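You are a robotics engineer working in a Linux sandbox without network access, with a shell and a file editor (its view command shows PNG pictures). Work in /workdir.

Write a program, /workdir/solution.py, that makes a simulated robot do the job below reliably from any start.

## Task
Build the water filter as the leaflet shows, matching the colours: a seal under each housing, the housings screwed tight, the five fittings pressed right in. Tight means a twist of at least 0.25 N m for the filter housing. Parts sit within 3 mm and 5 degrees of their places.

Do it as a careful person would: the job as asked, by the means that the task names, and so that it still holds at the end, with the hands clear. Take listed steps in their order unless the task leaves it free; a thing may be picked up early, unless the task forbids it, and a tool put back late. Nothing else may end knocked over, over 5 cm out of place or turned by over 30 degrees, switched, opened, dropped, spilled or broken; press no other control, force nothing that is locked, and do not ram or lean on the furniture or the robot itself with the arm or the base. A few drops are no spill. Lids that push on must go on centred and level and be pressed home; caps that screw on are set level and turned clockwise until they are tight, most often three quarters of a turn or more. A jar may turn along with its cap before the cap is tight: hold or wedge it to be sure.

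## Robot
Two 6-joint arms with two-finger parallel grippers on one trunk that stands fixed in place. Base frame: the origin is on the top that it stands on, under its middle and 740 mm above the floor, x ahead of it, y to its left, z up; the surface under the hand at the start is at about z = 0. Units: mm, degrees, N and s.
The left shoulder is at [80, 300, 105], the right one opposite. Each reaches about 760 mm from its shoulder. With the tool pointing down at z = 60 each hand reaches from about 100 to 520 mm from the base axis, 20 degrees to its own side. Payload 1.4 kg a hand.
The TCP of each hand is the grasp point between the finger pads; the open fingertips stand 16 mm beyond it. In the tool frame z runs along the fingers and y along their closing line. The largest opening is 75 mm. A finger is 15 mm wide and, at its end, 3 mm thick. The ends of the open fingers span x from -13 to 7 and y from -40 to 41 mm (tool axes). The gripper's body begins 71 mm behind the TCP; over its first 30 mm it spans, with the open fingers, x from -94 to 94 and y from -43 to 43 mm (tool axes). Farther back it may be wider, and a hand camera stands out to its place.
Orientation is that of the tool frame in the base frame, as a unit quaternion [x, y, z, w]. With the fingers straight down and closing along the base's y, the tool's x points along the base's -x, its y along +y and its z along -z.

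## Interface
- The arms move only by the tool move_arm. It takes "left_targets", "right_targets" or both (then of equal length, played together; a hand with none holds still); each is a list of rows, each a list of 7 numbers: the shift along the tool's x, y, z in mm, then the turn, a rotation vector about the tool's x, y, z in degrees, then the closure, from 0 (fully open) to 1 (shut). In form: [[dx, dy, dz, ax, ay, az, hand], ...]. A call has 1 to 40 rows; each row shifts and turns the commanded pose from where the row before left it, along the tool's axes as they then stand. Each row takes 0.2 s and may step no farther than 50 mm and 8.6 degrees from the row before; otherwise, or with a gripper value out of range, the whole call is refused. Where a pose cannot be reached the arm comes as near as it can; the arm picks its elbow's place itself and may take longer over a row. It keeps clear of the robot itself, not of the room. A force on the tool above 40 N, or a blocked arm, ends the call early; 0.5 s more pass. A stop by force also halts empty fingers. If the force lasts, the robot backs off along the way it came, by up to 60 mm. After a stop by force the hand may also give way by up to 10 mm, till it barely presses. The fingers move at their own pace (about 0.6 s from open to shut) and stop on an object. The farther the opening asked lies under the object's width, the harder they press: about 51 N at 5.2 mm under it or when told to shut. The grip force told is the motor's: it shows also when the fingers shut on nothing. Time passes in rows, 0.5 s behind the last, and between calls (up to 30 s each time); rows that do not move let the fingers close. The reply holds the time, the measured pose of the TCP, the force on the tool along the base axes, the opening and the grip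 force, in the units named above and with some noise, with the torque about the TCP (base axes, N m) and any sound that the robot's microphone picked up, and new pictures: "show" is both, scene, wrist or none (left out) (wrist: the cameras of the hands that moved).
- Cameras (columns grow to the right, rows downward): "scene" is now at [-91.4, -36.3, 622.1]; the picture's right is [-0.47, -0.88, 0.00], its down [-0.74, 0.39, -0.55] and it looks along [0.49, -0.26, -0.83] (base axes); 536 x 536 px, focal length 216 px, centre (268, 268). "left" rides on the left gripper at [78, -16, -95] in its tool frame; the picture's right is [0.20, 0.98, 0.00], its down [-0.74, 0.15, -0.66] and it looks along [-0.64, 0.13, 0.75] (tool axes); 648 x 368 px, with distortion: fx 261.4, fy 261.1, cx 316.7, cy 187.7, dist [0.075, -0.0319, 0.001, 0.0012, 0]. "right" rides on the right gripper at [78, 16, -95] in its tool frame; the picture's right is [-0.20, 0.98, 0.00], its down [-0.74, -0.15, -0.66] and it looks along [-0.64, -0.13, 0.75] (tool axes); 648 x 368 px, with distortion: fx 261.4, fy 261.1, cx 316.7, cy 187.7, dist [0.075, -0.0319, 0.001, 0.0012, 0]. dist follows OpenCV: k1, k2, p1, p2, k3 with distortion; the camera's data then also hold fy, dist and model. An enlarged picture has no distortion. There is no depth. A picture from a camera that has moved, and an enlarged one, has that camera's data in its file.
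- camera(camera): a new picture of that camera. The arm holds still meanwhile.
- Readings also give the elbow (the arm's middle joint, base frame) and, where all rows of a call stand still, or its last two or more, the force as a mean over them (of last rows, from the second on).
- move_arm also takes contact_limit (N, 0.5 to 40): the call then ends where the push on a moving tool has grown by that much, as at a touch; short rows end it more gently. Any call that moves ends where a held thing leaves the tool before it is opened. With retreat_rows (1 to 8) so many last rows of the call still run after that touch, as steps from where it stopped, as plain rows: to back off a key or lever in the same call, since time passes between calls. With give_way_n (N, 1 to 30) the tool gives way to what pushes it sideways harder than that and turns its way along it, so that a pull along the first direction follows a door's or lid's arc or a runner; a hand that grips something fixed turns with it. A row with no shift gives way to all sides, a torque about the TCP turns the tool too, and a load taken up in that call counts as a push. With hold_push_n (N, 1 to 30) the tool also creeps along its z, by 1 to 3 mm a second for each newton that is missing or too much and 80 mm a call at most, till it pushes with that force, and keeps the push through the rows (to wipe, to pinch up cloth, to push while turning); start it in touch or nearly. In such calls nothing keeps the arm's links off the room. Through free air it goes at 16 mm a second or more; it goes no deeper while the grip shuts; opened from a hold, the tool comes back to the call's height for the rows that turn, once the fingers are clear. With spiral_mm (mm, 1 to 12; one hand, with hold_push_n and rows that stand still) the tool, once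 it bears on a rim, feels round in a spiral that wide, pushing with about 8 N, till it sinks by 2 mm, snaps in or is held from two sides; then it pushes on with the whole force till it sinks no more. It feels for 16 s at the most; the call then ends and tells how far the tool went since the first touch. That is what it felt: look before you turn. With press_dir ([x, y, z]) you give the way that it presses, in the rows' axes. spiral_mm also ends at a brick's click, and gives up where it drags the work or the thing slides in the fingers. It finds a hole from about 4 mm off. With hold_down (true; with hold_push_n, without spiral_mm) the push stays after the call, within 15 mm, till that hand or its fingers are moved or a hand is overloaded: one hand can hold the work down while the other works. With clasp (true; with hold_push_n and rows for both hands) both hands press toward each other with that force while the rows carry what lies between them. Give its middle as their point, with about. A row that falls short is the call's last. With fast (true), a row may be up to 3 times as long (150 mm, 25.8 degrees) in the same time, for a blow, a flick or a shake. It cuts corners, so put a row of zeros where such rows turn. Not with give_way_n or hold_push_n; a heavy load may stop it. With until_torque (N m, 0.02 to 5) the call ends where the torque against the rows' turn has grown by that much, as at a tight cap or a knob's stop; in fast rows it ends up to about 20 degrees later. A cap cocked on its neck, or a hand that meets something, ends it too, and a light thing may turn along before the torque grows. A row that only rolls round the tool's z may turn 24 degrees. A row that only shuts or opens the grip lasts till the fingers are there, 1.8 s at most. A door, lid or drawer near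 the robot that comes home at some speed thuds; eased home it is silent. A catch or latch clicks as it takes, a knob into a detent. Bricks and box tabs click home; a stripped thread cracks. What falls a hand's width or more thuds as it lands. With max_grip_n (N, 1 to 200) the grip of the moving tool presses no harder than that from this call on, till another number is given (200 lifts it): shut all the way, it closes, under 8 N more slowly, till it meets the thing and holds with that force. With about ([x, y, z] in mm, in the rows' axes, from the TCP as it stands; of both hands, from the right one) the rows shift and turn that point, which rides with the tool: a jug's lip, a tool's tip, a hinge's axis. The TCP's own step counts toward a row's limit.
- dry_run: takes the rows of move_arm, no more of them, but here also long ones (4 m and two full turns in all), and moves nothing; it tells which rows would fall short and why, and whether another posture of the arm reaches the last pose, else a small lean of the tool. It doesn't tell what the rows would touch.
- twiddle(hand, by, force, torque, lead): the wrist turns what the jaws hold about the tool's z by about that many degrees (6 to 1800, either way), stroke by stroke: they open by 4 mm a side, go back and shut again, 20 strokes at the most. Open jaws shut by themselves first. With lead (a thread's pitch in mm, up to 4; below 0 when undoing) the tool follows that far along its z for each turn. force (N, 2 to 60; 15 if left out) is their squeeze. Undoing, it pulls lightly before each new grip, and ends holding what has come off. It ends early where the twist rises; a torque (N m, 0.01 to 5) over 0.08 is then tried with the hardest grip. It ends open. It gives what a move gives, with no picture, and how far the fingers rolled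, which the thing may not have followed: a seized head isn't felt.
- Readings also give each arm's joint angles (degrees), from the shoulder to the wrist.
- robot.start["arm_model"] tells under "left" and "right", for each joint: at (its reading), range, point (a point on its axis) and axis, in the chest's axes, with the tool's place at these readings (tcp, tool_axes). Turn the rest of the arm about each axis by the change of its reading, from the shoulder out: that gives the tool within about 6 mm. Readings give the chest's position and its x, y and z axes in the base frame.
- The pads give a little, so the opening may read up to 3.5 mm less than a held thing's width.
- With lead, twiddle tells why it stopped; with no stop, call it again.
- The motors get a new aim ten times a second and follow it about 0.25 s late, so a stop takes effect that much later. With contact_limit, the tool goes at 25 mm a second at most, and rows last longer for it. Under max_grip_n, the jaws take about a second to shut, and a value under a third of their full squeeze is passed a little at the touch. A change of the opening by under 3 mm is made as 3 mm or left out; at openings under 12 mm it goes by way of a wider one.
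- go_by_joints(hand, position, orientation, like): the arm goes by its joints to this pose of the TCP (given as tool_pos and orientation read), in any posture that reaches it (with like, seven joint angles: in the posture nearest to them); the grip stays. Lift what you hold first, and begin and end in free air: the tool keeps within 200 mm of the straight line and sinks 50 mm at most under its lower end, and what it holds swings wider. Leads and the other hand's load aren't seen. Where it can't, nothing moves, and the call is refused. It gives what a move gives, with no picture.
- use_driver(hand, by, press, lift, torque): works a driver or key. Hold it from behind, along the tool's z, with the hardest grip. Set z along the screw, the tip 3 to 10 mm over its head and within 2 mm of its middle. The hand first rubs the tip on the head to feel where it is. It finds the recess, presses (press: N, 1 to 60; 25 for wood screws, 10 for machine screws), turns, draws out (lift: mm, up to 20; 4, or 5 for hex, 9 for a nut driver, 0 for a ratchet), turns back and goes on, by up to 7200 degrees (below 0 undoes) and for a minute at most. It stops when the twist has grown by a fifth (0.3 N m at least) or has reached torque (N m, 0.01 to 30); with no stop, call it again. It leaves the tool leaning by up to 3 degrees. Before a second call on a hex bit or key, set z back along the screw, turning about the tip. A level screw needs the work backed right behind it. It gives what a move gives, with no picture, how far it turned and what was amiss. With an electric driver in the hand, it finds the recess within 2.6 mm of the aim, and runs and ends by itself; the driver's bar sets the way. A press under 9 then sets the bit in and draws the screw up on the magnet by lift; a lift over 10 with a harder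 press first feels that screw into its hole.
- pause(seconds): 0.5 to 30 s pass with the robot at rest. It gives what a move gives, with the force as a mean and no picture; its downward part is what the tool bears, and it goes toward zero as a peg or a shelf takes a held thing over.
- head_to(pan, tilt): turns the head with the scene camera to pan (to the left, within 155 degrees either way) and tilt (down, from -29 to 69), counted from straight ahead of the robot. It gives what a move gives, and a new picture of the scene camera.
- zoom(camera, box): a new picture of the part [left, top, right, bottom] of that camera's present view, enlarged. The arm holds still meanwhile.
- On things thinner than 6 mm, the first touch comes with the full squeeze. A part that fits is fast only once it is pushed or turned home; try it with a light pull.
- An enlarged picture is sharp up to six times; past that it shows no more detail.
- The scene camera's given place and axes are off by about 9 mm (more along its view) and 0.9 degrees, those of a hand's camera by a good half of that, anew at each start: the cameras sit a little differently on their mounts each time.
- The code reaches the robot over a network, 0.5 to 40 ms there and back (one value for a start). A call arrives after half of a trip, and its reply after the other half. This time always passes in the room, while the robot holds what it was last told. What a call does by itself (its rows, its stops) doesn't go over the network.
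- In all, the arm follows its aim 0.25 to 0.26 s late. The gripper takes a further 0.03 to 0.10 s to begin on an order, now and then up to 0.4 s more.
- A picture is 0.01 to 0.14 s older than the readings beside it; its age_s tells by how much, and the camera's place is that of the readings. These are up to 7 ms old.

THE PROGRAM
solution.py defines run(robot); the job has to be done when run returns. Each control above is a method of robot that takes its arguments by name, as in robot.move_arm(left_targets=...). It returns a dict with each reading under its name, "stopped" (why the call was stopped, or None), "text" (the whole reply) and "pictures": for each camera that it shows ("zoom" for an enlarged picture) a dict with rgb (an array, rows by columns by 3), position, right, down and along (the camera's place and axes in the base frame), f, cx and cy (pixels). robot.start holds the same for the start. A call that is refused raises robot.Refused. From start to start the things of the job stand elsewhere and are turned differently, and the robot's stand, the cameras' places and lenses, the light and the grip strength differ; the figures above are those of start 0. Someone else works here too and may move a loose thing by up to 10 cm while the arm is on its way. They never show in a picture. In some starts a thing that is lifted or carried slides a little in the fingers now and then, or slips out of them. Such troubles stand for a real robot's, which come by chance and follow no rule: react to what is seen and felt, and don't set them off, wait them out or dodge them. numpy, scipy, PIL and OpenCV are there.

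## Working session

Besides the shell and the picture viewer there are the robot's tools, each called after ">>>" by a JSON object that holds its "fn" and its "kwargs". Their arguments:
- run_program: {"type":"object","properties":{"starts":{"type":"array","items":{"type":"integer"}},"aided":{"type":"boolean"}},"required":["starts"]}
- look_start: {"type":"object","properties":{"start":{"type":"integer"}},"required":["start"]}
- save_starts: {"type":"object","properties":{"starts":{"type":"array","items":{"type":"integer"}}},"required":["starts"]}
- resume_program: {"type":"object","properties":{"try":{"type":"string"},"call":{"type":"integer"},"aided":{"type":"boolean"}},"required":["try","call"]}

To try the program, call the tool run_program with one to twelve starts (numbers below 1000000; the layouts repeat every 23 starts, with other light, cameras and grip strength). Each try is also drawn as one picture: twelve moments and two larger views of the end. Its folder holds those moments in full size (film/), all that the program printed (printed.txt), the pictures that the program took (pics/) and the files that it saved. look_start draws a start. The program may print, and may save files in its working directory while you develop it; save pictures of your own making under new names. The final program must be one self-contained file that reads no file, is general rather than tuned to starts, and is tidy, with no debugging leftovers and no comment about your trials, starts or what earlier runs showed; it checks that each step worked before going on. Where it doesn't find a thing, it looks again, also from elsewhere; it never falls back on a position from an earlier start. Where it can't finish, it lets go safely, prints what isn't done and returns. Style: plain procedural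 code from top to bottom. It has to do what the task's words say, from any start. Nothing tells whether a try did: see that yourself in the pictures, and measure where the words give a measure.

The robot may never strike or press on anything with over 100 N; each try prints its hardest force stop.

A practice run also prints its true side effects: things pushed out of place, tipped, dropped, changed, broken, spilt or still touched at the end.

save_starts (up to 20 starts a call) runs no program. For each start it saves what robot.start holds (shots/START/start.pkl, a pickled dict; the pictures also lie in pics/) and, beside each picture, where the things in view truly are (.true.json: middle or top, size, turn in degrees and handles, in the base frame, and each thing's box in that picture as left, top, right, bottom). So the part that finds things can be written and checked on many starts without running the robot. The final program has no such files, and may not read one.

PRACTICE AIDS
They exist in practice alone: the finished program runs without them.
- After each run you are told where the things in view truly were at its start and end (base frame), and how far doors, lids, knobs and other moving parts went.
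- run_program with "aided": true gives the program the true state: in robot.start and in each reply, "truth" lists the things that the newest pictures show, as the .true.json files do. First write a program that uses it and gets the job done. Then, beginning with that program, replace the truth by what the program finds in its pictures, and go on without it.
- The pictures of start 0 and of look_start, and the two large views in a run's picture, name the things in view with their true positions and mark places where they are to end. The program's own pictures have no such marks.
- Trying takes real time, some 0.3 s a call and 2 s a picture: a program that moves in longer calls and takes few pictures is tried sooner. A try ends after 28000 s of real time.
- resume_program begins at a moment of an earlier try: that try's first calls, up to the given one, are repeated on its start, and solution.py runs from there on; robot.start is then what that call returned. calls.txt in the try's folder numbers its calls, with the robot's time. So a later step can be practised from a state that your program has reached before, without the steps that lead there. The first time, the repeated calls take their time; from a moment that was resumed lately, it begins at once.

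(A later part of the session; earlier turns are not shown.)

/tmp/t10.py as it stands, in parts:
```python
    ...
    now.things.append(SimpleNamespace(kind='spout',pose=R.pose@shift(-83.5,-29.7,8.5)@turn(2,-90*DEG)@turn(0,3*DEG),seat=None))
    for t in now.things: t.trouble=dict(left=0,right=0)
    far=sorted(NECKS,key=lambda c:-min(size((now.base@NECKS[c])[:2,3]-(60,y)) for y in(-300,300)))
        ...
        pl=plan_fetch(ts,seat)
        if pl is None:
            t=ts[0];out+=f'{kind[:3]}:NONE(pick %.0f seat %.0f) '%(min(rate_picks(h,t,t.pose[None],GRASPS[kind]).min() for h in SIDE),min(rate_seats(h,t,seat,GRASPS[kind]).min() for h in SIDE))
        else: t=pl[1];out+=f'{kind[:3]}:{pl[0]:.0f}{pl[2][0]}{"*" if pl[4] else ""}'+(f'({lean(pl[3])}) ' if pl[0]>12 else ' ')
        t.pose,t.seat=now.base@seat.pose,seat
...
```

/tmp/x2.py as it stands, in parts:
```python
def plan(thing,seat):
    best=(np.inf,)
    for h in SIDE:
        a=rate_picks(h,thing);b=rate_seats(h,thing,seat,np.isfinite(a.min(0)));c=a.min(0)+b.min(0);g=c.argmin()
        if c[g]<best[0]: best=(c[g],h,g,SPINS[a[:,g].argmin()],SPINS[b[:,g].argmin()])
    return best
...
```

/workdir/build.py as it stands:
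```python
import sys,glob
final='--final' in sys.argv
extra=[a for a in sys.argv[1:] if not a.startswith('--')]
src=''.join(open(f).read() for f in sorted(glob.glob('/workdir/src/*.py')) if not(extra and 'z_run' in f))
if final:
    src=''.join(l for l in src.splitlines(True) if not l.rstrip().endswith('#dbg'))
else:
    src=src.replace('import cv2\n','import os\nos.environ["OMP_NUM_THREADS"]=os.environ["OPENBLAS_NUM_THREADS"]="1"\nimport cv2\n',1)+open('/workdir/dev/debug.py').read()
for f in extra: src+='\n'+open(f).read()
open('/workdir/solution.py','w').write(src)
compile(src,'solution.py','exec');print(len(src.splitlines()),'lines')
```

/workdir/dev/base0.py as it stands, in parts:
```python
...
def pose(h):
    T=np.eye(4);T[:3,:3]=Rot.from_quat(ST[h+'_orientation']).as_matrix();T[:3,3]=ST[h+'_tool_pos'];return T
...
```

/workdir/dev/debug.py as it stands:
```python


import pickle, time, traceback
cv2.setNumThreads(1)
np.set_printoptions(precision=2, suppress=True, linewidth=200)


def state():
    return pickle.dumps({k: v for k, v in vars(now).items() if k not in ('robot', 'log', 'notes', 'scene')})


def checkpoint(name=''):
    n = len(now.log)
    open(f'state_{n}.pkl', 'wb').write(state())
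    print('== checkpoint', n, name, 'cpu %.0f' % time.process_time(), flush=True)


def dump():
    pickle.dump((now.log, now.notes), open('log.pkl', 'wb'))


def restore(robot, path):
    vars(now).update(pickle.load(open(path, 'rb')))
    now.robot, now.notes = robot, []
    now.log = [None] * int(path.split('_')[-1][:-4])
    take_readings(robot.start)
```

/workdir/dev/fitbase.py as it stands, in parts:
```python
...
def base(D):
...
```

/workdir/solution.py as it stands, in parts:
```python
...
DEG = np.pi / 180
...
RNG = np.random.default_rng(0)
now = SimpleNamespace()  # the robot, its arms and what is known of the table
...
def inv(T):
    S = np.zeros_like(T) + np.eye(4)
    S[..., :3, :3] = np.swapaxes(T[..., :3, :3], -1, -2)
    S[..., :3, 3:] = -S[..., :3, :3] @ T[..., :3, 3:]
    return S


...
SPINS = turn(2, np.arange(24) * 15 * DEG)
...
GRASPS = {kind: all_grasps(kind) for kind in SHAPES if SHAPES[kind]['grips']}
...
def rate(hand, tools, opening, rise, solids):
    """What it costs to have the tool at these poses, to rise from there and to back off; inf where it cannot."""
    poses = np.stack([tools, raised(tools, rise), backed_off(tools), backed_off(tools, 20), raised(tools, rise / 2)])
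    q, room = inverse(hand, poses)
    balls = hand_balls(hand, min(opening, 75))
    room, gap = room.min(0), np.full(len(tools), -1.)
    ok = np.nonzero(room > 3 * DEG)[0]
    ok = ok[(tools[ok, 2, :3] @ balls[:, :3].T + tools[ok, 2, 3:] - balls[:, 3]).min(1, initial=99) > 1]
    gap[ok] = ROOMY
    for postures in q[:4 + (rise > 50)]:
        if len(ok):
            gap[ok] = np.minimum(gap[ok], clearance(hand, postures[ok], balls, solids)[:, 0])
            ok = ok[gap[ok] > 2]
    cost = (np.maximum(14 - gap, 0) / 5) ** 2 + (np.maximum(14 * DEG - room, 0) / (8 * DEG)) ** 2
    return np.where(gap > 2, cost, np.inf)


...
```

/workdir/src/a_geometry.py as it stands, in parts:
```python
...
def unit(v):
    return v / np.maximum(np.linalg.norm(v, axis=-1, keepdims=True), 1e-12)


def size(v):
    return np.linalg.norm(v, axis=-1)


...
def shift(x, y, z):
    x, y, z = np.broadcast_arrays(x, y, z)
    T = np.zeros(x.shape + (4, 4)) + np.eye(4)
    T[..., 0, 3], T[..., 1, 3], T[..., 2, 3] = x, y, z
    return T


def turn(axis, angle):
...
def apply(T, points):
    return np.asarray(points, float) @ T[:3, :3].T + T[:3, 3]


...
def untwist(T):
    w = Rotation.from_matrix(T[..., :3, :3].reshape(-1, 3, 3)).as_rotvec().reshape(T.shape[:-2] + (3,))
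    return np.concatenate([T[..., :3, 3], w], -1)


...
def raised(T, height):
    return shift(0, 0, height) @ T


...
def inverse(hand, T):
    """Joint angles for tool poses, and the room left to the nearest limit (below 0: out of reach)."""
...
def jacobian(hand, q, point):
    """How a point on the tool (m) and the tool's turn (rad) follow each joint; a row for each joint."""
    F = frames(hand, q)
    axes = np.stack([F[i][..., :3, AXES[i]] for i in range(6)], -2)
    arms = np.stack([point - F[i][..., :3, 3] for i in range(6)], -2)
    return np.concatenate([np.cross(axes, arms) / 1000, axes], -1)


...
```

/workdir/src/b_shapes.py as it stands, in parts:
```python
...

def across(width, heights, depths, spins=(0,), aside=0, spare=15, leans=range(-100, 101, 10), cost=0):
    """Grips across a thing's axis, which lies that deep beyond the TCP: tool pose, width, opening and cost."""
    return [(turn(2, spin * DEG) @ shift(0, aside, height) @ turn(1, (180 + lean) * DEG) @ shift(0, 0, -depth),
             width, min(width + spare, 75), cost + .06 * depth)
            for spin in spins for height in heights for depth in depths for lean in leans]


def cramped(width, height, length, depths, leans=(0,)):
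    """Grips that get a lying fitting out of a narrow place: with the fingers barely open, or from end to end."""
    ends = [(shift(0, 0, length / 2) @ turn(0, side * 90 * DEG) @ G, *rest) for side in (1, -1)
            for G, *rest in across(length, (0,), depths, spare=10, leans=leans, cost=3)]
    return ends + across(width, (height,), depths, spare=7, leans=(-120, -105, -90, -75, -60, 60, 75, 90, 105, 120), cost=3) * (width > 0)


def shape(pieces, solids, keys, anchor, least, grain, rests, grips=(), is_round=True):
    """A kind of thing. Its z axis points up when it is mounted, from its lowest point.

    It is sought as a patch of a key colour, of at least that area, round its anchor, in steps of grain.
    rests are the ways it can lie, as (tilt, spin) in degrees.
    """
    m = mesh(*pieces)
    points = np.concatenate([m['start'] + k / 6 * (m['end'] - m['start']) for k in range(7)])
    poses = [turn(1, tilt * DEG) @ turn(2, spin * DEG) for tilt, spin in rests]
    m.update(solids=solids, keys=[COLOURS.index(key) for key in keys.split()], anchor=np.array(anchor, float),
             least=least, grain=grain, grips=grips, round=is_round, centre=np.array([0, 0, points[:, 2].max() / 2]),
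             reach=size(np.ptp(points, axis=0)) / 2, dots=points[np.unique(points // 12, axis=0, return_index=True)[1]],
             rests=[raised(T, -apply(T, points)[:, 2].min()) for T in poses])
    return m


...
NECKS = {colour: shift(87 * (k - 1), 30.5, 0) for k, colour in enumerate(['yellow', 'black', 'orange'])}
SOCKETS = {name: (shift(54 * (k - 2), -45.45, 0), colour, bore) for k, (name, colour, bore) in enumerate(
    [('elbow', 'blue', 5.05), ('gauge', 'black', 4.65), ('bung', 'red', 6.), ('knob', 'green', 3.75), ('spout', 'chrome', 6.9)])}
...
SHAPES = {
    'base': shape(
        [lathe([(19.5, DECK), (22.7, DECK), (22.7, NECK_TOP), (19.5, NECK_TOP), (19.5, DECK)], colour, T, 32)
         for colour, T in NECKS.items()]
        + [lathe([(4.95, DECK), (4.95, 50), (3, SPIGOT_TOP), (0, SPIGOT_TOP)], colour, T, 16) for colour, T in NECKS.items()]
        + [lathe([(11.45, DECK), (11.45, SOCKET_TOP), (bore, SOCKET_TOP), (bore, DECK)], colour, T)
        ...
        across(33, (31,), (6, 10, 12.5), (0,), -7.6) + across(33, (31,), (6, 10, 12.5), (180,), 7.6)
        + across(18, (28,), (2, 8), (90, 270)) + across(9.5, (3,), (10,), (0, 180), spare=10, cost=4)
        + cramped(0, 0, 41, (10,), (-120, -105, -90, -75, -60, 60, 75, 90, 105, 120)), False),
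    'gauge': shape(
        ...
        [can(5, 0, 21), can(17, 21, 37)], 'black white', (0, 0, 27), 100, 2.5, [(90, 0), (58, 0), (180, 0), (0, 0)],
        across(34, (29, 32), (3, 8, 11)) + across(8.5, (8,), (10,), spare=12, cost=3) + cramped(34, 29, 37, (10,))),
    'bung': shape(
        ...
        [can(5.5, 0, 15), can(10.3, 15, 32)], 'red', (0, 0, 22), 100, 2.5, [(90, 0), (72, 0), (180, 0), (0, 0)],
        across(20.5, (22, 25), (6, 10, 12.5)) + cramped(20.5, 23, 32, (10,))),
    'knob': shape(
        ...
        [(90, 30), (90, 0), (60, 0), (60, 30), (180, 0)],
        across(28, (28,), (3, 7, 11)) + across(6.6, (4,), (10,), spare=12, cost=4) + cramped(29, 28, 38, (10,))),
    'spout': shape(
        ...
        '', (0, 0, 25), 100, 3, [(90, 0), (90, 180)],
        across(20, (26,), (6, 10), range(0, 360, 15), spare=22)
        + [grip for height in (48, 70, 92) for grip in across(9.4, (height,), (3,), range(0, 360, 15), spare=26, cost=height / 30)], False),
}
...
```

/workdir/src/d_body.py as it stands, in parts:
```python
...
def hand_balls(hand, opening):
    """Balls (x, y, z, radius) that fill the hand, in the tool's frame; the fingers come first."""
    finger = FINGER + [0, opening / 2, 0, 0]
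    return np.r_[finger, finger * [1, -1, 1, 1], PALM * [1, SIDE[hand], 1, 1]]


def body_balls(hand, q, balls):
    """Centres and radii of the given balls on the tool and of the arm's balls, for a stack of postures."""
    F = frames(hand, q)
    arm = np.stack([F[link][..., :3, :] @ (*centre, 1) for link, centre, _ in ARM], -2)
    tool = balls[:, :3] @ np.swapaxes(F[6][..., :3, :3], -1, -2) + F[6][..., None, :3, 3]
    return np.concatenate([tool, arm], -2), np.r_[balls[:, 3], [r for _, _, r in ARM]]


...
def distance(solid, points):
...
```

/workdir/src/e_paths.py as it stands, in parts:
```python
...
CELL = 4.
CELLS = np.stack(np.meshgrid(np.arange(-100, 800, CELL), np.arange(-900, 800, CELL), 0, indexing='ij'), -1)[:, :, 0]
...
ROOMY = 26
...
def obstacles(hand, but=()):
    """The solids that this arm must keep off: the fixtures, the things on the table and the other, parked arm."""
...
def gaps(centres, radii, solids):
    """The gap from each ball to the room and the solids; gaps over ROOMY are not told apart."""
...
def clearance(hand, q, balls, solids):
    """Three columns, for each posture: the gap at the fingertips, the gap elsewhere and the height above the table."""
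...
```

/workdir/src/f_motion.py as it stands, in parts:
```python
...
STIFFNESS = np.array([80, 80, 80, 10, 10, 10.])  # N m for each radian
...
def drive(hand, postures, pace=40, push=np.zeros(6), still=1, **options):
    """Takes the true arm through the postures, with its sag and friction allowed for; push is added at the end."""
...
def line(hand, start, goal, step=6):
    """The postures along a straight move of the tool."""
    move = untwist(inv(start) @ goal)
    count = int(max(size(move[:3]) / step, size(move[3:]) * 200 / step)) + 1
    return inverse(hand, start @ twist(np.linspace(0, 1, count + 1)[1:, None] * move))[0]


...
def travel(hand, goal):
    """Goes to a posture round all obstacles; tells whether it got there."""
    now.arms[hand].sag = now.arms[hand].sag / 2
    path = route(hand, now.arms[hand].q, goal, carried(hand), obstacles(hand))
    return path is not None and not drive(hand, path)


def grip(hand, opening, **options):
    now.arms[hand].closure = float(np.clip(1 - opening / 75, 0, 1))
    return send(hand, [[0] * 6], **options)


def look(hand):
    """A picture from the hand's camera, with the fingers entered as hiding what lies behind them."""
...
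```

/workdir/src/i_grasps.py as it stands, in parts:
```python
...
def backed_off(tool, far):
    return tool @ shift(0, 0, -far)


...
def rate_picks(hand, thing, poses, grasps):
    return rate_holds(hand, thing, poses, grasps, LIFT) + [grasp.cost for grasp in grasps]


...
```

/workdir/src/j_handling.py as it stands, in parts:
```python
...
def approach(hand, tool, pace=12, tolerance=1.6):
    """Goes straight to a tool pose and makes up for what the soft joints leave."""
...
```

View /tmp/a.png

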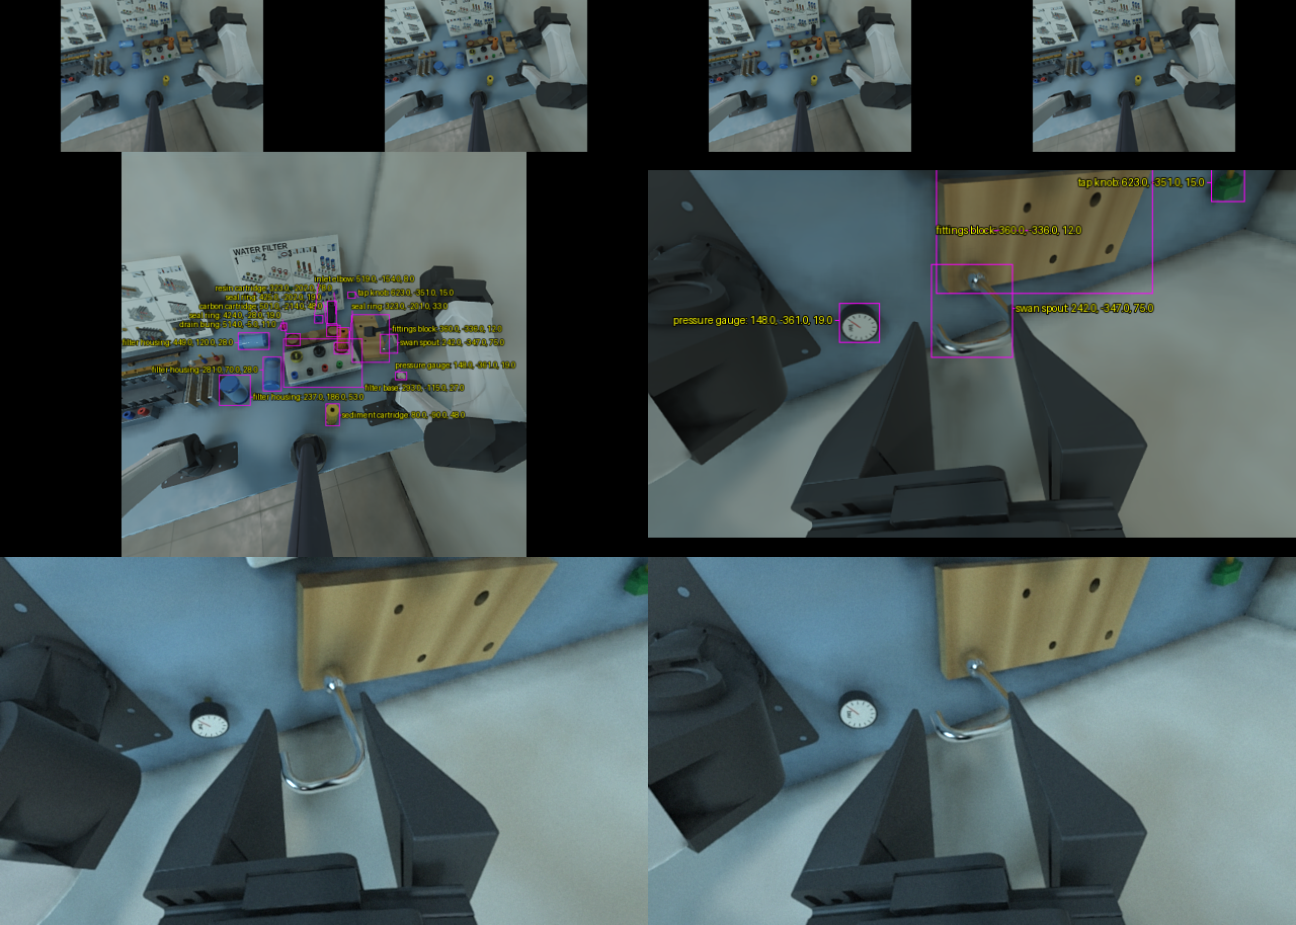

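```bash
cd /workdir; cat > /tmp/x4.py <<'E'
def run(robot):
    restore(robot,'/workdir/runs/018_start1/state_105.pkl')
    try:
        T=shift(240.5,-351.5,75)@turn(2,-99*DEG)@shift(0,27.5,-69)
        now.things.append(SimpleNamespace(kind='spout',pose=T,seat=None))
        h='right';arm=now.arms[h];print('wall',now.wall);w=now.wall
        for op,x,lean,y0 in ((2,440,-40,w+25),(30,440,0,w+62),(75,440,0,w+70),(30,440,-15,w+45)):
            grip(h,op,max_grip_n=200)
            tool=shift(x,y0,75)@turn(0,lean*DEG)@turn(1,np.pi-20*DEG)
            q,room=inverse(h,tool);print('room',room/DEG,travel(h,q));look(h)
            for d in range(0,60,7):
                drive(h,line(h,arm.tool,shift(0,-d,0)@tool),6,still=2);c,r=body_balls(h,arm.q,hand_balls(h,op));k=(c[:,1]-r).argmin()
                print(op,lean,d,'tcp %.1f ball %d %.1f tip %.1f'%(arm.tool[1,3],k,(c[:,1]-r).min(),apply(arm.tool,(0,0,16))[1]),arm.force)
                if arm.tool[1,3]-(y0-d)>11: break
            drive(h,line(h,arm.tool,shift(0,15,0)@tool),20)
    finally: dump()
E
python build.py /tmp/x4.py
```

```text
1357 lines
```

>>> {"fn": "resume_program", "kwargs": {"try": "018_start1", "call": 105}}

```text
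start 1: the program ran to its end; ended at 271 s after 36 calls; force stops 0; side effects: none; picture: runs/025_start1/film.png
truly, at the start (base frame, mm): filter base middle [293.0, -115.0, 27.0], turned -90.0 degrees; seal ring middle [426.0, -28.0, 19.0], turned 90.0 degrees; sediment cartridge middle [80.0, -90.0, 48.0], turned 79.0 degrees; seal ring middle [426.0, -115.0, 19.0], turned 90.0 degrees; carbon cartridge middle [501.0, -214.0, 48.0], turned 77.0 degrees; seal ring middle [426.0, -202.0, 19.0], turned 90.0 degrees; resin cartridge middle [510.0, -76.0, 48.0], turned 26.0 degrees; filter housing middle [281.0, 70.0, 28.0], turned 170.0 degrees; filter housing middle [237.0, 186.0, 53.0], turned 96.0 degrees; filter housing middle [449.0, 120.0, 28.0], turned -97.0 degrees; inlet elbow middle [519.0, -154.0, 8.0], turned 31.0 degrees; drain bung middle [514.0, -5.0, 11.0], turned -12.0 degrees; tap knob middle [623.0, -351.0, 15.0], turned 110.0 degrees; swan spout middle [242.0, -347.0, 75.0], turned -99.0 degrees; pilot nozzle middle [398.0, 300.0, 38.0], turned 90.0 degrees; flame probe middle [398.0, 258.0, 38.0], turned 90.0 degrees
truly, at the end (base frame, mm): filter base middle [293.0, -115.0, 27.0], turned -90.0 degrees; seal ring middle [424.0, -28.0, 19.0], turned 90.0 degrees; sediment cartridge middle [80.0, -90.0, 48.0], turned 79.0 degrees; seal ring middle [323.0, -201.0, 33.0], turned 95.0 degrees; carbon cartridge middle [501.0, -214.0, 48.0], turned 77.0 degrees; seal ring middle [425.0, -202.0, 19.0], turned 90.0 degrees; resin cartridge middle [455.0, -422.0, 17.0], turned 88.0 degrees; filter housing middle [281.0, 70.0, 28.0], turned 170.0 degrees; filter housing middle [237.0, 186.0, 53.0], turned 96.0 degrees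; filter housing middle [449.0, 120.0, 28.0], turned -97.0 degrees; inlet elbow middle [519.0, -154.0, 8.0], turned 31.0 degrees; drain bung middle [514.0, -5.0, 11.0], turned -12.0 degrees; tap knob middle [623.0, -351.0, 15.0], turned 110.0 degrees; swan spout middle [242.0, -347.0, 75.0], turned -99.0 degrees; fittings block middle [360.0, -336.0, 12.0], turned -99.0 degrees; seal board middle [424.0, -115.0, 9.0], turned -90.0 degrees
wall -452.0
STOP 107 stopped in row 19 (right hand): the held thing left the tool; the commanded pose is now the measured one 
room 42.016312873840334 False
2 -40 0 tcp -427.9 ball 40 -441.6 tip -437.6 [ 2.   1.1 -0.3]
2 -40 7 tcp -434.3 ball 40 -448.1 tip -444.0 [3.7 0.6 0.7]
2 -40 14 tcp -440.6 ball 40 -454.3 tip -450.2 [2.6 0.9 0.4]
2 -40 21 tcp -441.2 ball 40 -454.8 tip -450.6 [1.9 4.  0.9]
2 -40 28 tcp -442.0 ball 40 -455.5 tip -451.3 [-3.6  7.1  5.1]
room 40.33409439549033 True
30 0 0 tcp -389.8 ball 106 -444.8 tip -389.8 [ 0.  -0.1  0.8]
30 0 7 tcp -397.6 ball 106 -454.2 tip -397.6 [-3.1  1.2 -1.1]
30 0 14 tcp -404.1 ball 106 -460.6 tip -404.2 [-3.2  0.8 -0.5]
30 0 21 tcp -404.0 ball 106 -462.3 tip -404.0 [-3.9  3.5 -1.7]
30 0 28 tcp -404.4 ball 106 -463.1 tip -404.1 [-5.6  5.  -2.1]
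room 40.56762937389151 True
75 0 0 tcp -381.8 ball 69 -446.5 tip -381.7 [-3.3  0.2 -1.6]
75 0 7 tcp -389.5 ball 69 -454.3 tip -389.4 [-2.8  1.7 -1.4]
75 0 14 tcp -390.5 ball 69 -456.1 tip -390.2 [-3.3  3.1 -0.9]
75 0 21 tcp -390.6 ball 69 -456.7 tip -390.2 [-3.1  6.4 -0.3]
room 45.72994466358143 True
30 -15 0 tcp -406.8 ball 73 -434.3 tip -410.6 [-1.9 -0.7 -0.8]
30 -15 7 tcp -414.5 ball 73 -441.9 tip -418.4 [-3.6  0.5 -0.8]
30 -15 14 tcp -421.6 ball 73 -449.2 tip -425.5 [-1.4  0.1  0.1]
30 -15 21 tcp -427.9 ball 73 -455.6 tip -431.8 [-3.3  1.4 -0.3]
30 -15 28 tcp -427.3 ball 73 -456.0 tip -430.9 [-5.8  4.4 -0.7]
30 -15 35 tcp -427.1 ball 73 -457.0 tip -430.4 [-4.1  6.7  0.7]
```

```bash
cd /workdir; ls runs/023_start1/*.pkl; tail -22 runs/023_start1/calls.txt | cut -c1-150; cat > /tmp/x4.py <<'E'
def run(robot):
    restore(robot,'/workdir/runs/023_start1/state_143.pkl')
    try:
        h='right';arm=now.arms[h];t=[t for t in now.things if t.kind=='bung'][0];print(t.pose[:3,3],arm.tool[:3,3])
        t.pose=now.base@SOCKETS['bung'][0]@shift(0,0,32.8)
        gs=GRASPS['bung'];c=rate_picks(h,t,t.pose[None],gs)[0];c=c+np.roll(c,1,0)+np.roll(c,2,0)+np.roll(c,3,0)+np.array([9*(1+g.tool[2,2]) for g in gs]);s,g=np.unravel_index(c.argmin(),c.shape);g=gs[g];print(c.min(),g)
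        tool=t.pose@SPINS[s]@g.tool;print(travel(h,inverse(h,backed_off(tool,g.back))[0]));grip(h,g.opening);approach(h,tool);grip(h,0,max_grip_n=50);print(arm.opening)
        for a in range(5,46,5):
            drive(h,line(h,arm.tool,t.pose@SPINS[s]@turn(2,-a*DEG)@g.tool),6,still=2);print(a,untwist(arm.tool@inv(tool))[3:]/DEG,arm.force,arm.torque)
        for F in (3,6):
            drive(h,[arm.q],4,push=jacobian(h,arm.q,arm.tool[:3,3])@[0,0,F,0,0,0]/STIFFNESS,still=3);print(F,arm.tool[:3,3],arm.force)
        drive(h,[arm.q],4);grip(h,g.opening);drive(h,line(h,arm.tool,backed_off(arm.tool,g.back)),12);look(h)
    finally: dump()
E
python build.py /tmp/x4.py
```

```text
runs/023_start1/log.pkl
runs/023_start1/state_115.pkl
runs/023_start1/state_126.pkl
runs/023_start1/state_143.pkl
122 248.5 s move_arm
123 251.2 s move_arm
124 253.9 s move_arm
125 256.7 s move_arm
126 256.7 s camera
127 258.9 s move_arm
128 260.7 s move_arm
129 262.2 s move_arm
130 263.7 s move_arm
131 265.5 s move_arm
132 265.5 s camera
133 267.6 s move_arm
134 269.4 s move_arm
135 271.3 s move_arm
136 273.4 s move_arm
137 275.6 s move_arm
138 277.9 s move_arm
139 277.9 s camera
140 283.9 s move_arm
141 285.7 s move_arm
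142 288.4 s move_arm
143 288.4 s camera
1354 lines
```

>>> {"fn": "resume_program", "kwargs": {"try": "023_start1", "call": 143}}

```text
start 1: the program ran to its end; ended at 321 s after 19 calls; force stops 0; side effects: none; picture: runs/026_start1/film.png
truly, at the start (base frame, mm): filter base middle [293.0, -115.0, 27.0], turned -90.0 degrees; seal ring middle [426.0, -28.0, 19.0], turned 90.0 degrees; sediment cartridge middle [80.0, -90.0, 48.0], turned 79.0 degrees; seal ring middle [426.0, -115.0, 19.0], turned 90.0 degrees; carbon cartridge middle [501.0, -214.0, 48.0], turned 77.0 degrees; seal ring middle [426.0, -202.0, 19.0], turned 90.0 degrees; resin cartridge middle [510.0, -76.0, 48.0], turned 26.0 degrees; filter housing middle [281.0, 70.0, 28.0], turned 170.0 degrees; filter housing middle [237.0, 186.0, 53.0], turned 96.0 degrees; filter housing middle [449.0, 120.0, 28.0], turned -97.0 degrees; inlet elbow middle [519.0, -154.0, 8.0], turned 31.0 degrees; drain bung middle [514.0, -5.0, 11.0], turned -12.0 degrees; tap knob middle [623.0, -351.0, 15.0], turned 110.0 degrees; swan spout middle [242.0, -347.0, 75.0], turned -99.0 degrees; pilot nozzle middle [398.0, 300.0, 38.0], turned 90.0 degrees; flame probe middle [398.0, 258.0, 38.0], turned 90.0 degrees
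truly, at the end (base frame, mm): filter base middle [293.0, -115.0, 27.0], turned -90.0 degrees; seal ring middle [424.0, -28.0, 19.0], turned 90.0 degrees; sediment cartridge middle [80.0, -90.0, 48.0], turned 79.0 degrees; seal ring middle [323.0, -201.0, 33.0], turned 95.0 degrees; carbon cartridge middle [501.0, -214.0, 48.0], turned 77.0 degrees; seal ring middle [425.0, -202.0, 19.0], turned 90.0 degrees; resin cartridge middle [323.0, -202.0, 78.0], turned -46.0 degrees; filter housing middle [281.0, 70.0, 28.0], turned 170.0 degrees; filter housing middle [237.0, 186.0, 53.0], turned 96.0 degrees; filter housing middle [449.0, 120.0, 28.0], turned -97.0 degrees; drain bung middle [247.0, -115.0, 49.0], turned 96.0 degrees; tap knob middle [623.0, -351.0, 15.0], turned 110.0 degrees; swan spout middle [242.0, -347.0, 75.0], turned -99.0 degrees; seal board middle [424.0, -115.0, 9.0], turned -90.0 degrees; fittings block middle [360.0, -336.0, 12.0], turned -99.0 degrees; burner bar middle [283.0, 258.0, 36.0], turned -90.0 degrees
[ 244.93 -115.12   34.58] [220.1  -99.95 112.02]
2.654360369764715 namespace(tool=array([[-1.,  0.,  0., -0.],
       [ 0.,  1.,  0.,  0.],
       [-0.,  0., -1., 35.],
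       [ 0.,  0.,  0.,  1.]]), width=20.5, opening=35.5, cost=0.6, back=np.int64(28))
True
  app 146 [-0.52 -0.02  1.35] [ 0.19 -0.35  0.06  0.07 -0.2   0.11] [ 0.3 -1.1  0.9]
19.4
5 [-0.13 -0.29 -4.31] [-2.3 -0.6  1.8] [0.03 0.   0.12]
10 [-0.17 -0.48 -8.82] [-1.6 -0.2  2.4] [0.   0.02 0.11]
15 [  0.22  -0.2  -13.85] [-1.3 -0.6  3.2] [ 0.02 -0.06  0.15]
20 [  0.21   0.01 -18.93] [-1.4 -1.   3.3] [ 0.02 -0.01  0.15]
25 [  0.23  -0.03 -23.94] [0.3 0.2 3.1] [ 0.04 -0.03  0.14]
30 [  0.13   0.12 -29.08] [0.7 0.7 3.5] [-0.04 -0.03  0.15]
35 [  0.09   0.18 -33.95] [1.2 1.5 3.9] [-0.01  0.01  0.13]
40 [ -0.05   0.18 -39.09] [2.4 1.5 4.6] [-0.08  0.05  0.13]
45 [ -0.29   0.12 -43.74] [1.5 0.6 4.9] [-0.02 -0.03  0.18]
3 [ 246.1  -116.89   69.08] [1.3 1.6 0.6]
6 [ 245.7  -116.98   69.29] [ 0.5  1.1 -2.9]
```

```bash
cd /workdir; grep -h "held" runs/0{18,20,23}_start1/printed.txt | cut -c1-90 | head -12; python - <<'E'
def sub(f,a,b,n=1):
    s=open(f).read();assert a in s,(f,a);open(f,'w').write(s.replace(a,b,n))
f='src/b_shapes.py';s=open(f).read()
a=s.index('def cramped(');b=s.index('def shape(');s=s[:a]+s[b:]
s=s.replace(""" + across(9.5, (3,), (10,), (0, 180), spare=10, cost=4)
        + cramped(0, 0, 41, (10,), (-120, -105, -90, -75, -60, 60, 75, 90, 105, 120)), False)""",", False)")
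s=s.replace(" + across(8.5, (8,), (10,), spare=12, cost=3) + cramped(34, 29, 37, (10,))","").replace(" + cramped(20.5, 23, 32, (10,))","").replace(" + across(6.6, (4,), (10,), spare=12, cost=4) + cramped(29, 28, 38, (10,))","")
s=s.replace("leans=range(-100, 101, 10)","leans=range(-120, 121, 10)")
s=s.replace("""dots=points[np.unique(points // 12, axis=0, return_index=True)[1]],
""","""dots=points[np.unique(points // 12, axis=0, return_index=True)[1]],
             fine=points[np.unique(points // 4, axis=0, return_index=True)[1]],
""")
s=s.replace("""across(20, (26,), (6, 10), range(0, 360, 15), spare=22)
        + [grip for height in (48, 70, 92) for grip in across(9.4, (height,), (3,), range(0, 360, 15), spare=26, cost=height / 30)], False),""",
"""across(20, (26,), (8,), range(0, 360, 15), spare=22, leans=range(-90, 91, 10))
        + [grip for height in (48, 70, 92)
           for grip in across(9.4, (height,), (3,), range(0, 360, 15), spare=26, leans=range(-60, 91, 15), cost=height / 30)], False),""")
s+="SHAPES['spout']['centre'] = np.array([0, 0, 25.])\n"
open(f,'w').write(s)
E
cat > src/i_grasps.py <<'E'


# ---------------------------------------------------------------- choosing how to hold a thing

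SPINS = turn(2, np.arange(24) * 15 * DEG)
LIFT = 25
RELAY_COST = 4
TIGHTEST = np.array([-3, -2, -9])  # the least gaps that are considered at all


def own_gap(kind, tools, opening):
    balls = hand_balls('right', opening)
    centres = balls[:, :3] @ np.swapaxes(tools[..., :3, :3], -1, -2) + tools[..., None, :3, 3]
    return np.min([(distance(solid, centres) - balls[:, 3]).min(-1) for solid in SHAPES[kind]['solids']], 0)


def ways_off(kind, G, width, opening, cost):
    """A grip with each way in which the hand can come off the thing: straight back, or sideways if that is shorter."""
    found, steps = [], np.arange(20, 105, 5)[:, None]
    for way in ((0, 0, -1), (-.94, 0, -.34), (.94, 0, -.34)):
        clear = own_gap(kind, G @ shift(*(steps * way).T), width / 2) > 3
        far = steps[clear.argmax() if clear.any() else -1] + 8
        if not found or far < size(found[0].back) - 10 and own_gap(kind, G @ shift(*far * way / 2), opening) > 3:
            found.append(SimpleNamespace(tool=G, width=width, opening=opening, cost=cost + .5 * bool(found), back=far * way, odd=False))
        if size(found[0].back) < 55:
            break
    return found


def all_grasps(kind, grips):
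    return np.array([grasp for G, width, opening, cost in grips if kind == 'seal' or own_gap(kind, G, min(opening + 3, 75)) > 3.5
                     for grasp in ways_off(kind, G, width, opening, cost)])


GRASPS = {kind: all_grasps(kind, m['grips']) for kind, m in SHAPES.items() if m['grips']}


def hands():
    return [hand for hand, arm in now.arms.items() if arm.usable]


def rate(hand, tools, backs, balls, rise, solids):
    """What it costs to have the tool at these poses, to rise from there and to back off; inf where it cannot."""
    cost = np.full(len(tools), np.inf)
    ok = np.nonzero((tools[:, 2, :3] @ balls[:, :3].T + tools[:, 2, 3:] - balls[:, 3]).min(1) > .5)[0]
    if len(ok):
        ok = ok[inverse(hand, tools[ok])[1] > 3 * DEG]
    if not len(ok):
        return cost
    tools, backs = tools[ok], backs[ok]
    poses = [tools] + [tools @ shift(*backs.T * part) for part in (1, .5) if backs.any()]
    q, room = inverse(hand, np.stack(poses + [raised(tools, rise / part) for part in (1, 2) if rise > 50 * (part - 1)]))
    room, gap = room.min(0), np.full((len(ok), 3), 99.)
    for postures in q:
        left = (room > 3 * DEG) & (gap > TIGHTEST).all(1)
        if left.any():
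            gap[left] = np.minimum(gap[left], clearance(hand, postures[left], balls, solids))
    view = np.arcsin(tools[:, 2, :3] @ unit(now.arms[hand].eye[:3, 3]))
    short = np.c_[(9 - gap[:, 0]) / 4, (1 - gap[:, 0]) * 1.5, (18 - gap[:, 1]) / 5, 4 - gap[:, 1],
                  (14 * DEG - room) / (8 * DEG), (36 * DEG - view) / (10 * DEG)]
    cost[ok] = np.where((room > 3 * DEG) & (gap > TIGHTEST).all(1), (np.maximum(short, 0) ** 2).sum(1), np.inf)
    return cost


def rate_holds(hand, thing, poses, grasps, rise, spare=99):
    """The cost of holding a thing at each of the poses by each of the grasps (the last axis)."""
    cost, solids = np.full(poses.shape[:-2] + (len(grasps),), np.inf), obstacles(hand, [thing])
    openings = np.array([min(grasp.width + spare, grasp.opening) for grasp in grasps])
    for opening in np.unique(openings):
        some, balls = np.nonzero(openings == opening)[0], hand_balls(hand, opening)
        tools = poses[..., None, :, :] @ np.array([grasps[k].tool for k in some])
        backs = np.resize([grasps[k].back for k in some], tools.shape[:-2] + (3,))
        balls = balls[balls[:, 2] < -8] if thing.kind == 'seal' else balls
        cost[..., some] = rate(hand, tools.reshape(-1, 4, 4), backs.reshape(-1, 3), balls, rise, solids).reshape(tools.shape[:-2])
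    return cost


def spun(kind, poses):
    """The poses, each turned about the thing's axis in all the ways that make no difference."""
    return poses[..., None, :, :] @ (SPINS if SHAPES[kind]['round'] else SPINS[:1])


def rate_picks(hand, thing, poses, grasps):
    return rate_holds(hand, thing, spun(thing.kind, poses), grasps, LIFT) + [grasp.cost for grasp in grasps]


def rate_seats(hand, thing, seat, grasps):
    """The cost of each spin (rows) and grasp at the seat; a thing that is not round has to be turned right afterwards."""
    m, poses = SHAPES[thing.kind], raised(now.base @ seat.pose, seat.short) @ SPINS
    cost = rate_holds(hand, thing, poses, grasps, seat.rise - seat.short, 9)
    if not m['round']:
        top = m['dots'][m['dots'][:, 2] > 24]
        gap = gaps(np.swapaxes(poses[:, :3, :3] @ top.T, 1, 2) + poses[:, None, :3, 3], np.ones(len(top)), obstacles(hand, [thing]))
        angle = abs(untwist(SPINS)[:, 5])
        cost += np.where(gap.min(1) > 6, 2.5 * (angle > 0) + angle, np.inf)[:, None]
    return cost


def cheapest(cost, count):
    order = np.argsort(cost)[:count]
    return order[np.isfinite(cost[order])]


def odd_grasps(hand, thing):
    """Grasps at any angle that get a fitting out of a narrow place, found by trying and improving."""
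    m, solids = SHAPES[thing.kind], obstacles(hand, [thing])
    low, high = np.array([[-np.pi, -40 * DEG, -50 * DEG, -5, 2, 7], [np.pi, 40 * DEG, 50 * DEG, 3, 12, 16]])
    tries = RNG.uniform(low, high, (4000, 6))
    for spread in (.08, .04, .02, 0):
        yaw, roll, pitch, along, depth, spare = tries.T
        tools = shift(*apply(thing.pose, m['anchor'])) @ turn(2, yaw) @ turn(0, roll) @ turn(1, np.pi + pitch) @ shift(along, 0, -depth)
        local = inv(tools) @ thing.pose
        x, y, z = np.moveaxis(local[:, :3, :3] @ m['fine'].T + local[:, :3, 3:], 1, 0)
        inside = (x < 11) & (x > -12 - .8 * np.maximum(16 - z, 0)) & (z < 19)
        left, right = np.where(inside, y, 99).min(1) - .5, np.where(inside, y, -99).max(1) + .5
        tools, openings = tools @ shift(0, (left + right) / 2, 0), np.ceil((right - left + spare) / 3) * 3
        own = 4 + (np.maximum(15 - openings + right - left, 0) / 4) ** 2 + (depth / 7) ** 4 / 2 + (along / 3) ** 2 + (right - left) / 20
        cost = np.full(len(tries), np.inf)
        for opening in np.unique(openings[openings > 0]):
            some = openings == opening
            cost[some] = rate(hand, tools[some], np.resize([0, 0, -40], (some.sum(), 3)), hand_balls(hand, opening), LIFT, solids)
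        best = cheapest(cost + own, 10)
        if not len(best):
            return []
        tries = np.r_[tries[best], np.clip(tries[best].repeat(45, 0) + RNG.normal(0, spread, (45 * len(best), 6)) * (high - low), low - [9, 0, 0, 0, 0, 0], high + [9, 0, 0, 0, 0, 0])]
    return [SimpleNamespace(tool=inv(thing.pose) @ tools[k], width=right[k] - left[k], opening=openings[k], cost=own[k],
                            back=np.array([0, 0, -40]), odd=True) for k in best[:4]]


def free_places(thing, count):
    """Poses in which a thing can lie on the table with room all round."""
    m = SHAPES[thing.kind]
    rests = np.array(m['rests'][:{'housing': 3, 'elbow': 2, 'spout': 2}.get(thing.kind, 1 + (thing.kind in NECKS))])
    poses = turn(2, RNG.uniform(0, 2 * np.pi, 12 * count)) @ rests[RNG.integers(len(rests), size=12 * count)]
    poses[:, :2, 3] += RNG.uniform((110, -560), (560, 240), (12 * count, 2)) - poses[:, :2, :3] @ m['centre']
    dots = np.swapaxes(poses[:, :3, :3] @ m['dots'].T, 1, 2) + poses[:, None, :3, 3]
    return poses[gaps(dots, np.full(len(m['dots']), 6.), obstacles('right', [thing])).min(1) > ROOMY - 1][:count]


def plan_relay(thing, seat, options, enough):
    """Of options (hand, grasps, their costs): the best way to lay a thing down where it can be taken to its seat."""
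    grasps, best = GRASPS[thing.kind], None
    seats = {hand: rate_seats(hand, thing, seat, grasps).min(0) for hand in hands()}
    for batch in range(10):
        places = free_places(thing, 60)
        there = [rate_holds(hand, thing, spun(thing.kind, raised(places, 2)), held, LIFT, 9) + cost for hand, held, cost in options]
        ok = cheapest(np.min([cost.min((1, 2)) for cost in there], 0), 40)
        onward = np.full(len(ok), 40.) + abs(places[ok, 1, 3] - now.base[1, 3]) / 50
        for hand, at_seat in seats.items():
            some = cheapest(at_seat + [grasp.cost for grasp in grasps] + 2 * RNG.random(len(grasps)), 20)
            if len(some) and len(ok):
                cost = rate_picks(hand, thing, places[ok], grasps[some]) + at_seat[some]
                onward = np.minimum(onward, cost.min((1, 2)))
        for (hand, held, _), cost in zip(options, there):
            total = cost[ok] + onward[:, None, None] + RELAY_COST
            if total.min(initial=np.inf) < (best.cost if best else np.inf):
                k, spin, g = np.unravel_index(total.argmin(), total.shape)
                best = SimpleNamespace(cost=total.min(), thing=thing, hand=hand, grasp=held[g], place=spun(thing.kind, places[ok[k]])[spin])
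        if best and best.cost < enough + min(cost.min() for cost in seats.values()) + batch / 2:
            break
    return best


def plan_fetch(things, seat):
    """The best thing, hand and grasp for a seat, going there at once or by way of a place on the table."""
    grasps, plans, options = GRASPS[things[0].kind], [], {}
    seats = {hand: rate_seats(hand, things[0], seat, grasps).min(0) for hand in hands()}
    for k, thing in enumerate(things):
        picks = {hand: rate_picks(hand, thing, thing.pose, grasps).min(0) + thing.trouble[hand] for hand in hands()}
        cramped = thing.kind in SOCKETS and thing.kind != 'spout' and min(cost.min() for cost in picks.values()) > 9
        for hand, cost in picks.items():
            plans += [SimpleNamespace(cost=(cost + seats[hand])[g], thing=thing, hand=hand, grasp=grasps[g], place=None)
                      for g in cheapest(cost + seats[hand], 1)]
            some = np.r_[grasps[cheapest(cost + RNG.random(len(cost)), 14)], odd_grasps(hand, thing) if cramped else []]
            if len(some):
                options.setdefault(k, []).append((hand, some, rate_picks(hand, thing, thing.pose, some).min(0) + thing.trouble[hand]))
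    for k, choice in options.items():
        least = min(cost.min() for _, _, cost in choice) + RELAY_COST + 2
        if all(plan.cost > least + min(cost.min() for cost in seats.values()) for plan in plans):
            plans += filter(None, [plan_relay(things[k], seat, choice, least)])
    return min(plans, key=lambda plan: plan.cost, default=None)
E
python - <<'E'
s=open('/tmp/t10.py').read()
s=s.replace("    for t in now.things: t.trouble","""    now.things=[t for t in now.things if t.kind!='board' or size(t.pose[:2,3]-R.pose[:2,3])>60]
    tall=now.fields[0][2]==0;tall[CELLS[:,0,0]>740]=0;n,gr,st,_=cv2.connectedComponentsWithStats(tall.astype(np.uint8));new=CELLS[...,0]>740
    for k in range(1,n):
        i,j=np.nonzero(gr==k);front=j[i<i.min()+12];new[i.min():,front.min():front.max()+1]=1
    now.fields[0]=(450,.6,cv2.distanceTransform(1-new.astype(np.uint8),cv2.DIST_L2,5)*CELL);now.wall-=3
    for t in now.things: t.trouble""")
s=s.replace("t.pose[None]","t.pose").replace("t=pl[1];out+=f'{kind[:3]}:{pl[0]:.0f}{pl[2][0]}{\"*\" if pl[4] else \"\"}'+(f'({lean(pl[3])}) ' if pl[0]>12 else ' ')",
"t=pl.thing;out+=f'{kind[:3]}:{pl.cost:.0f}{pl.hand[0]}{\"*\" if pl.place is not None else \"\"}{\"o\"*pl.grasp.odd}'+(f'({lean(pl.grasp)} p{rate_picks(pl.hand,t,t.pose,[pl.grasp]).min():.0f}) ' if pl.cost>14 else ' ')")
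s=s.replace("        if pl is None:","        if pl and pl.cost<3 and kind not in SOCKETS: t=pl.thing\n        elif pl is None:")
open('/tmp/t10.py','w').write(s)
E
export OMP_NUM_THREADS=1 OPENBLAS_NUM_THREADS=1; (python /tmp/t10.py 0 > /tmp/o0 2>&1 & python /tmp/t10.py 1 > /tmp/o1 2>&1; wait); cat /tmp/o0 /tmp/o1
```

```text
  held 59 0.73 [ 2.4   1.29  1.39  4.15 -2.61  0.67]
  held 61 0.82 [ 0.04  0.13  0.82  0.09 -0.38  0.69]
  held 66 0.80 [-0.2   0.04  0.26 -0.   -0.   -0.31]
  held 83 0.53 [ 2.06 -0.07  1.5  -2.84 -0.79 -2.41]
== checkpoint 83 cart held cpu 2
  held 85 0.48 [ 0.01 -0.05  0.06 -4.31  0.38 -3.54]
  held 90 0.50 [-0.05 -0.07  0.04  4.62  0.29  4.13]
  held 95 0.50 [-0.01 -0.03 -0.04  0.57  0.22  0.56]
  held 114 0.77 [-0.53 -0.45  0.66  2.64 -0.87  1.1 ]
== checkpoint 114 housing held cpu 1
  held 116 0.70 [ 0.12  0.24  0.02 -5.03  0.6  -2.74]
  held 119 0.73 [ -0.02   0.24  -0.03 -12.32  -0.13  -7.12]
{'seal': 14, 'yellow': 95, 'black': 95, 'orange': 95, 'housing': 99, 'elbow': 250, 'gauge': 150, 'bung': 150, 'knob': 75, 'spout': 631}
8_start0: hou:17l*(89/w56/o75 p0) bun:10r* gau:NONE(pick inf seat 0) elb:53r*o(88/w46/o60 p8) spo:6r kno:28r*o(-105/w30/o45 p9)  15s
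8_start2: hou:18r*(-90/w56/o75 p0) bun:26r*(110/w20/o35 p1) gau:missing elb:19r(49/w33/o48 p15) spo:6r kno:45r*o(-100/w33/o51 p19)  21s
9_start1: hou:4l hou:6r* bun:5r gau:missing elb:12r* spo:4r kno:10r  6s
_start12: hou:7l* hou:11r* bun:9l* gau:0r elb:missing spo:5r kno:9r*  14s
_start17: ora:missing hou:7l* hou:missing bun:20r(49/w20/o35 p13) gau:missing elb:NONE(pick inf seat 0) spo:6r kno:31r*(-100/w28/o43 p5)  9s
_start20: hou:17l*(-90/w56/o75 p0) hou:13r* bun:16r(59/w20/o35 p15) gau:missing elb:missing spo:5r kno:29r*o(-126/w31/o42 p15)  12s
9_start3: hou:6r* hou:17l*(89/w56/o75 p1) bun:missing gau:NONE(pick inf seat 0) elb:NONE(pick inf seat 1) spo:4r kno:18r*o(54/w30/o45 p7)  10s
{'seal': 14, 'yellow': 95, 'black': 95, 'orange': 95, 'housing': 99, 'elbow': 250, 'gauge': 150, 'bung': 150, 'knob': 75, 'spout': 631}
_start13: ora:missing hou:6r* hou:17l*(-100/w56/o75 p0) bun:18r*(99/w20/o35 p6) gau:1r elb:NONE(pick inf seat 1) spo:5r kno:29r*o(63/w32/o42 p13)  9s
8_start4: yel:5l hou:3r hou:12l* bun:45r*(80/w20/o35 p1) gau:0r elb:33r*(-110/w33/o48 p1) spo:6r kno:NONE(pick inf seat 0)  9s
_start10: hou:5r* hou:18r*(-90/w56/o75 p0) bun:5r gau:NONE(pick inf seat 0) elb:NONE(pick inf seat 0) spo:6r kno:28r*(99/w28/o43 p3)  20s
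_start14: hou:7l* hou:10r* bun:2r gau:0r elb:14r* spo:4r kno:8r*  14s
_start19: hou:7l* hou:17r*(80/w56/o75 p0) bun:10r* gau:40r*o(36/w38/o51 p19) elb:25r*o(86/w40/o57 p9) spo:6r kno:14r*  41s
_start22: hou:11r* hou:17l*(-100/w56/o75 p0) bun:9r* gau:51r(-40/w34/o49 p44) elb:18r*o(80/w30/o48 p7) spo:4r kno:29r*o(-128/w30/o45 p17)  16s
9_start8: hou:17l*(110/w56/o75 p0) bun:62r*o(77/w23/o36 p17) gau:missing elb:NONE(pick inf seat 0) spo:6r kno:73r*o(95/w32/o42 p26)  11s
```

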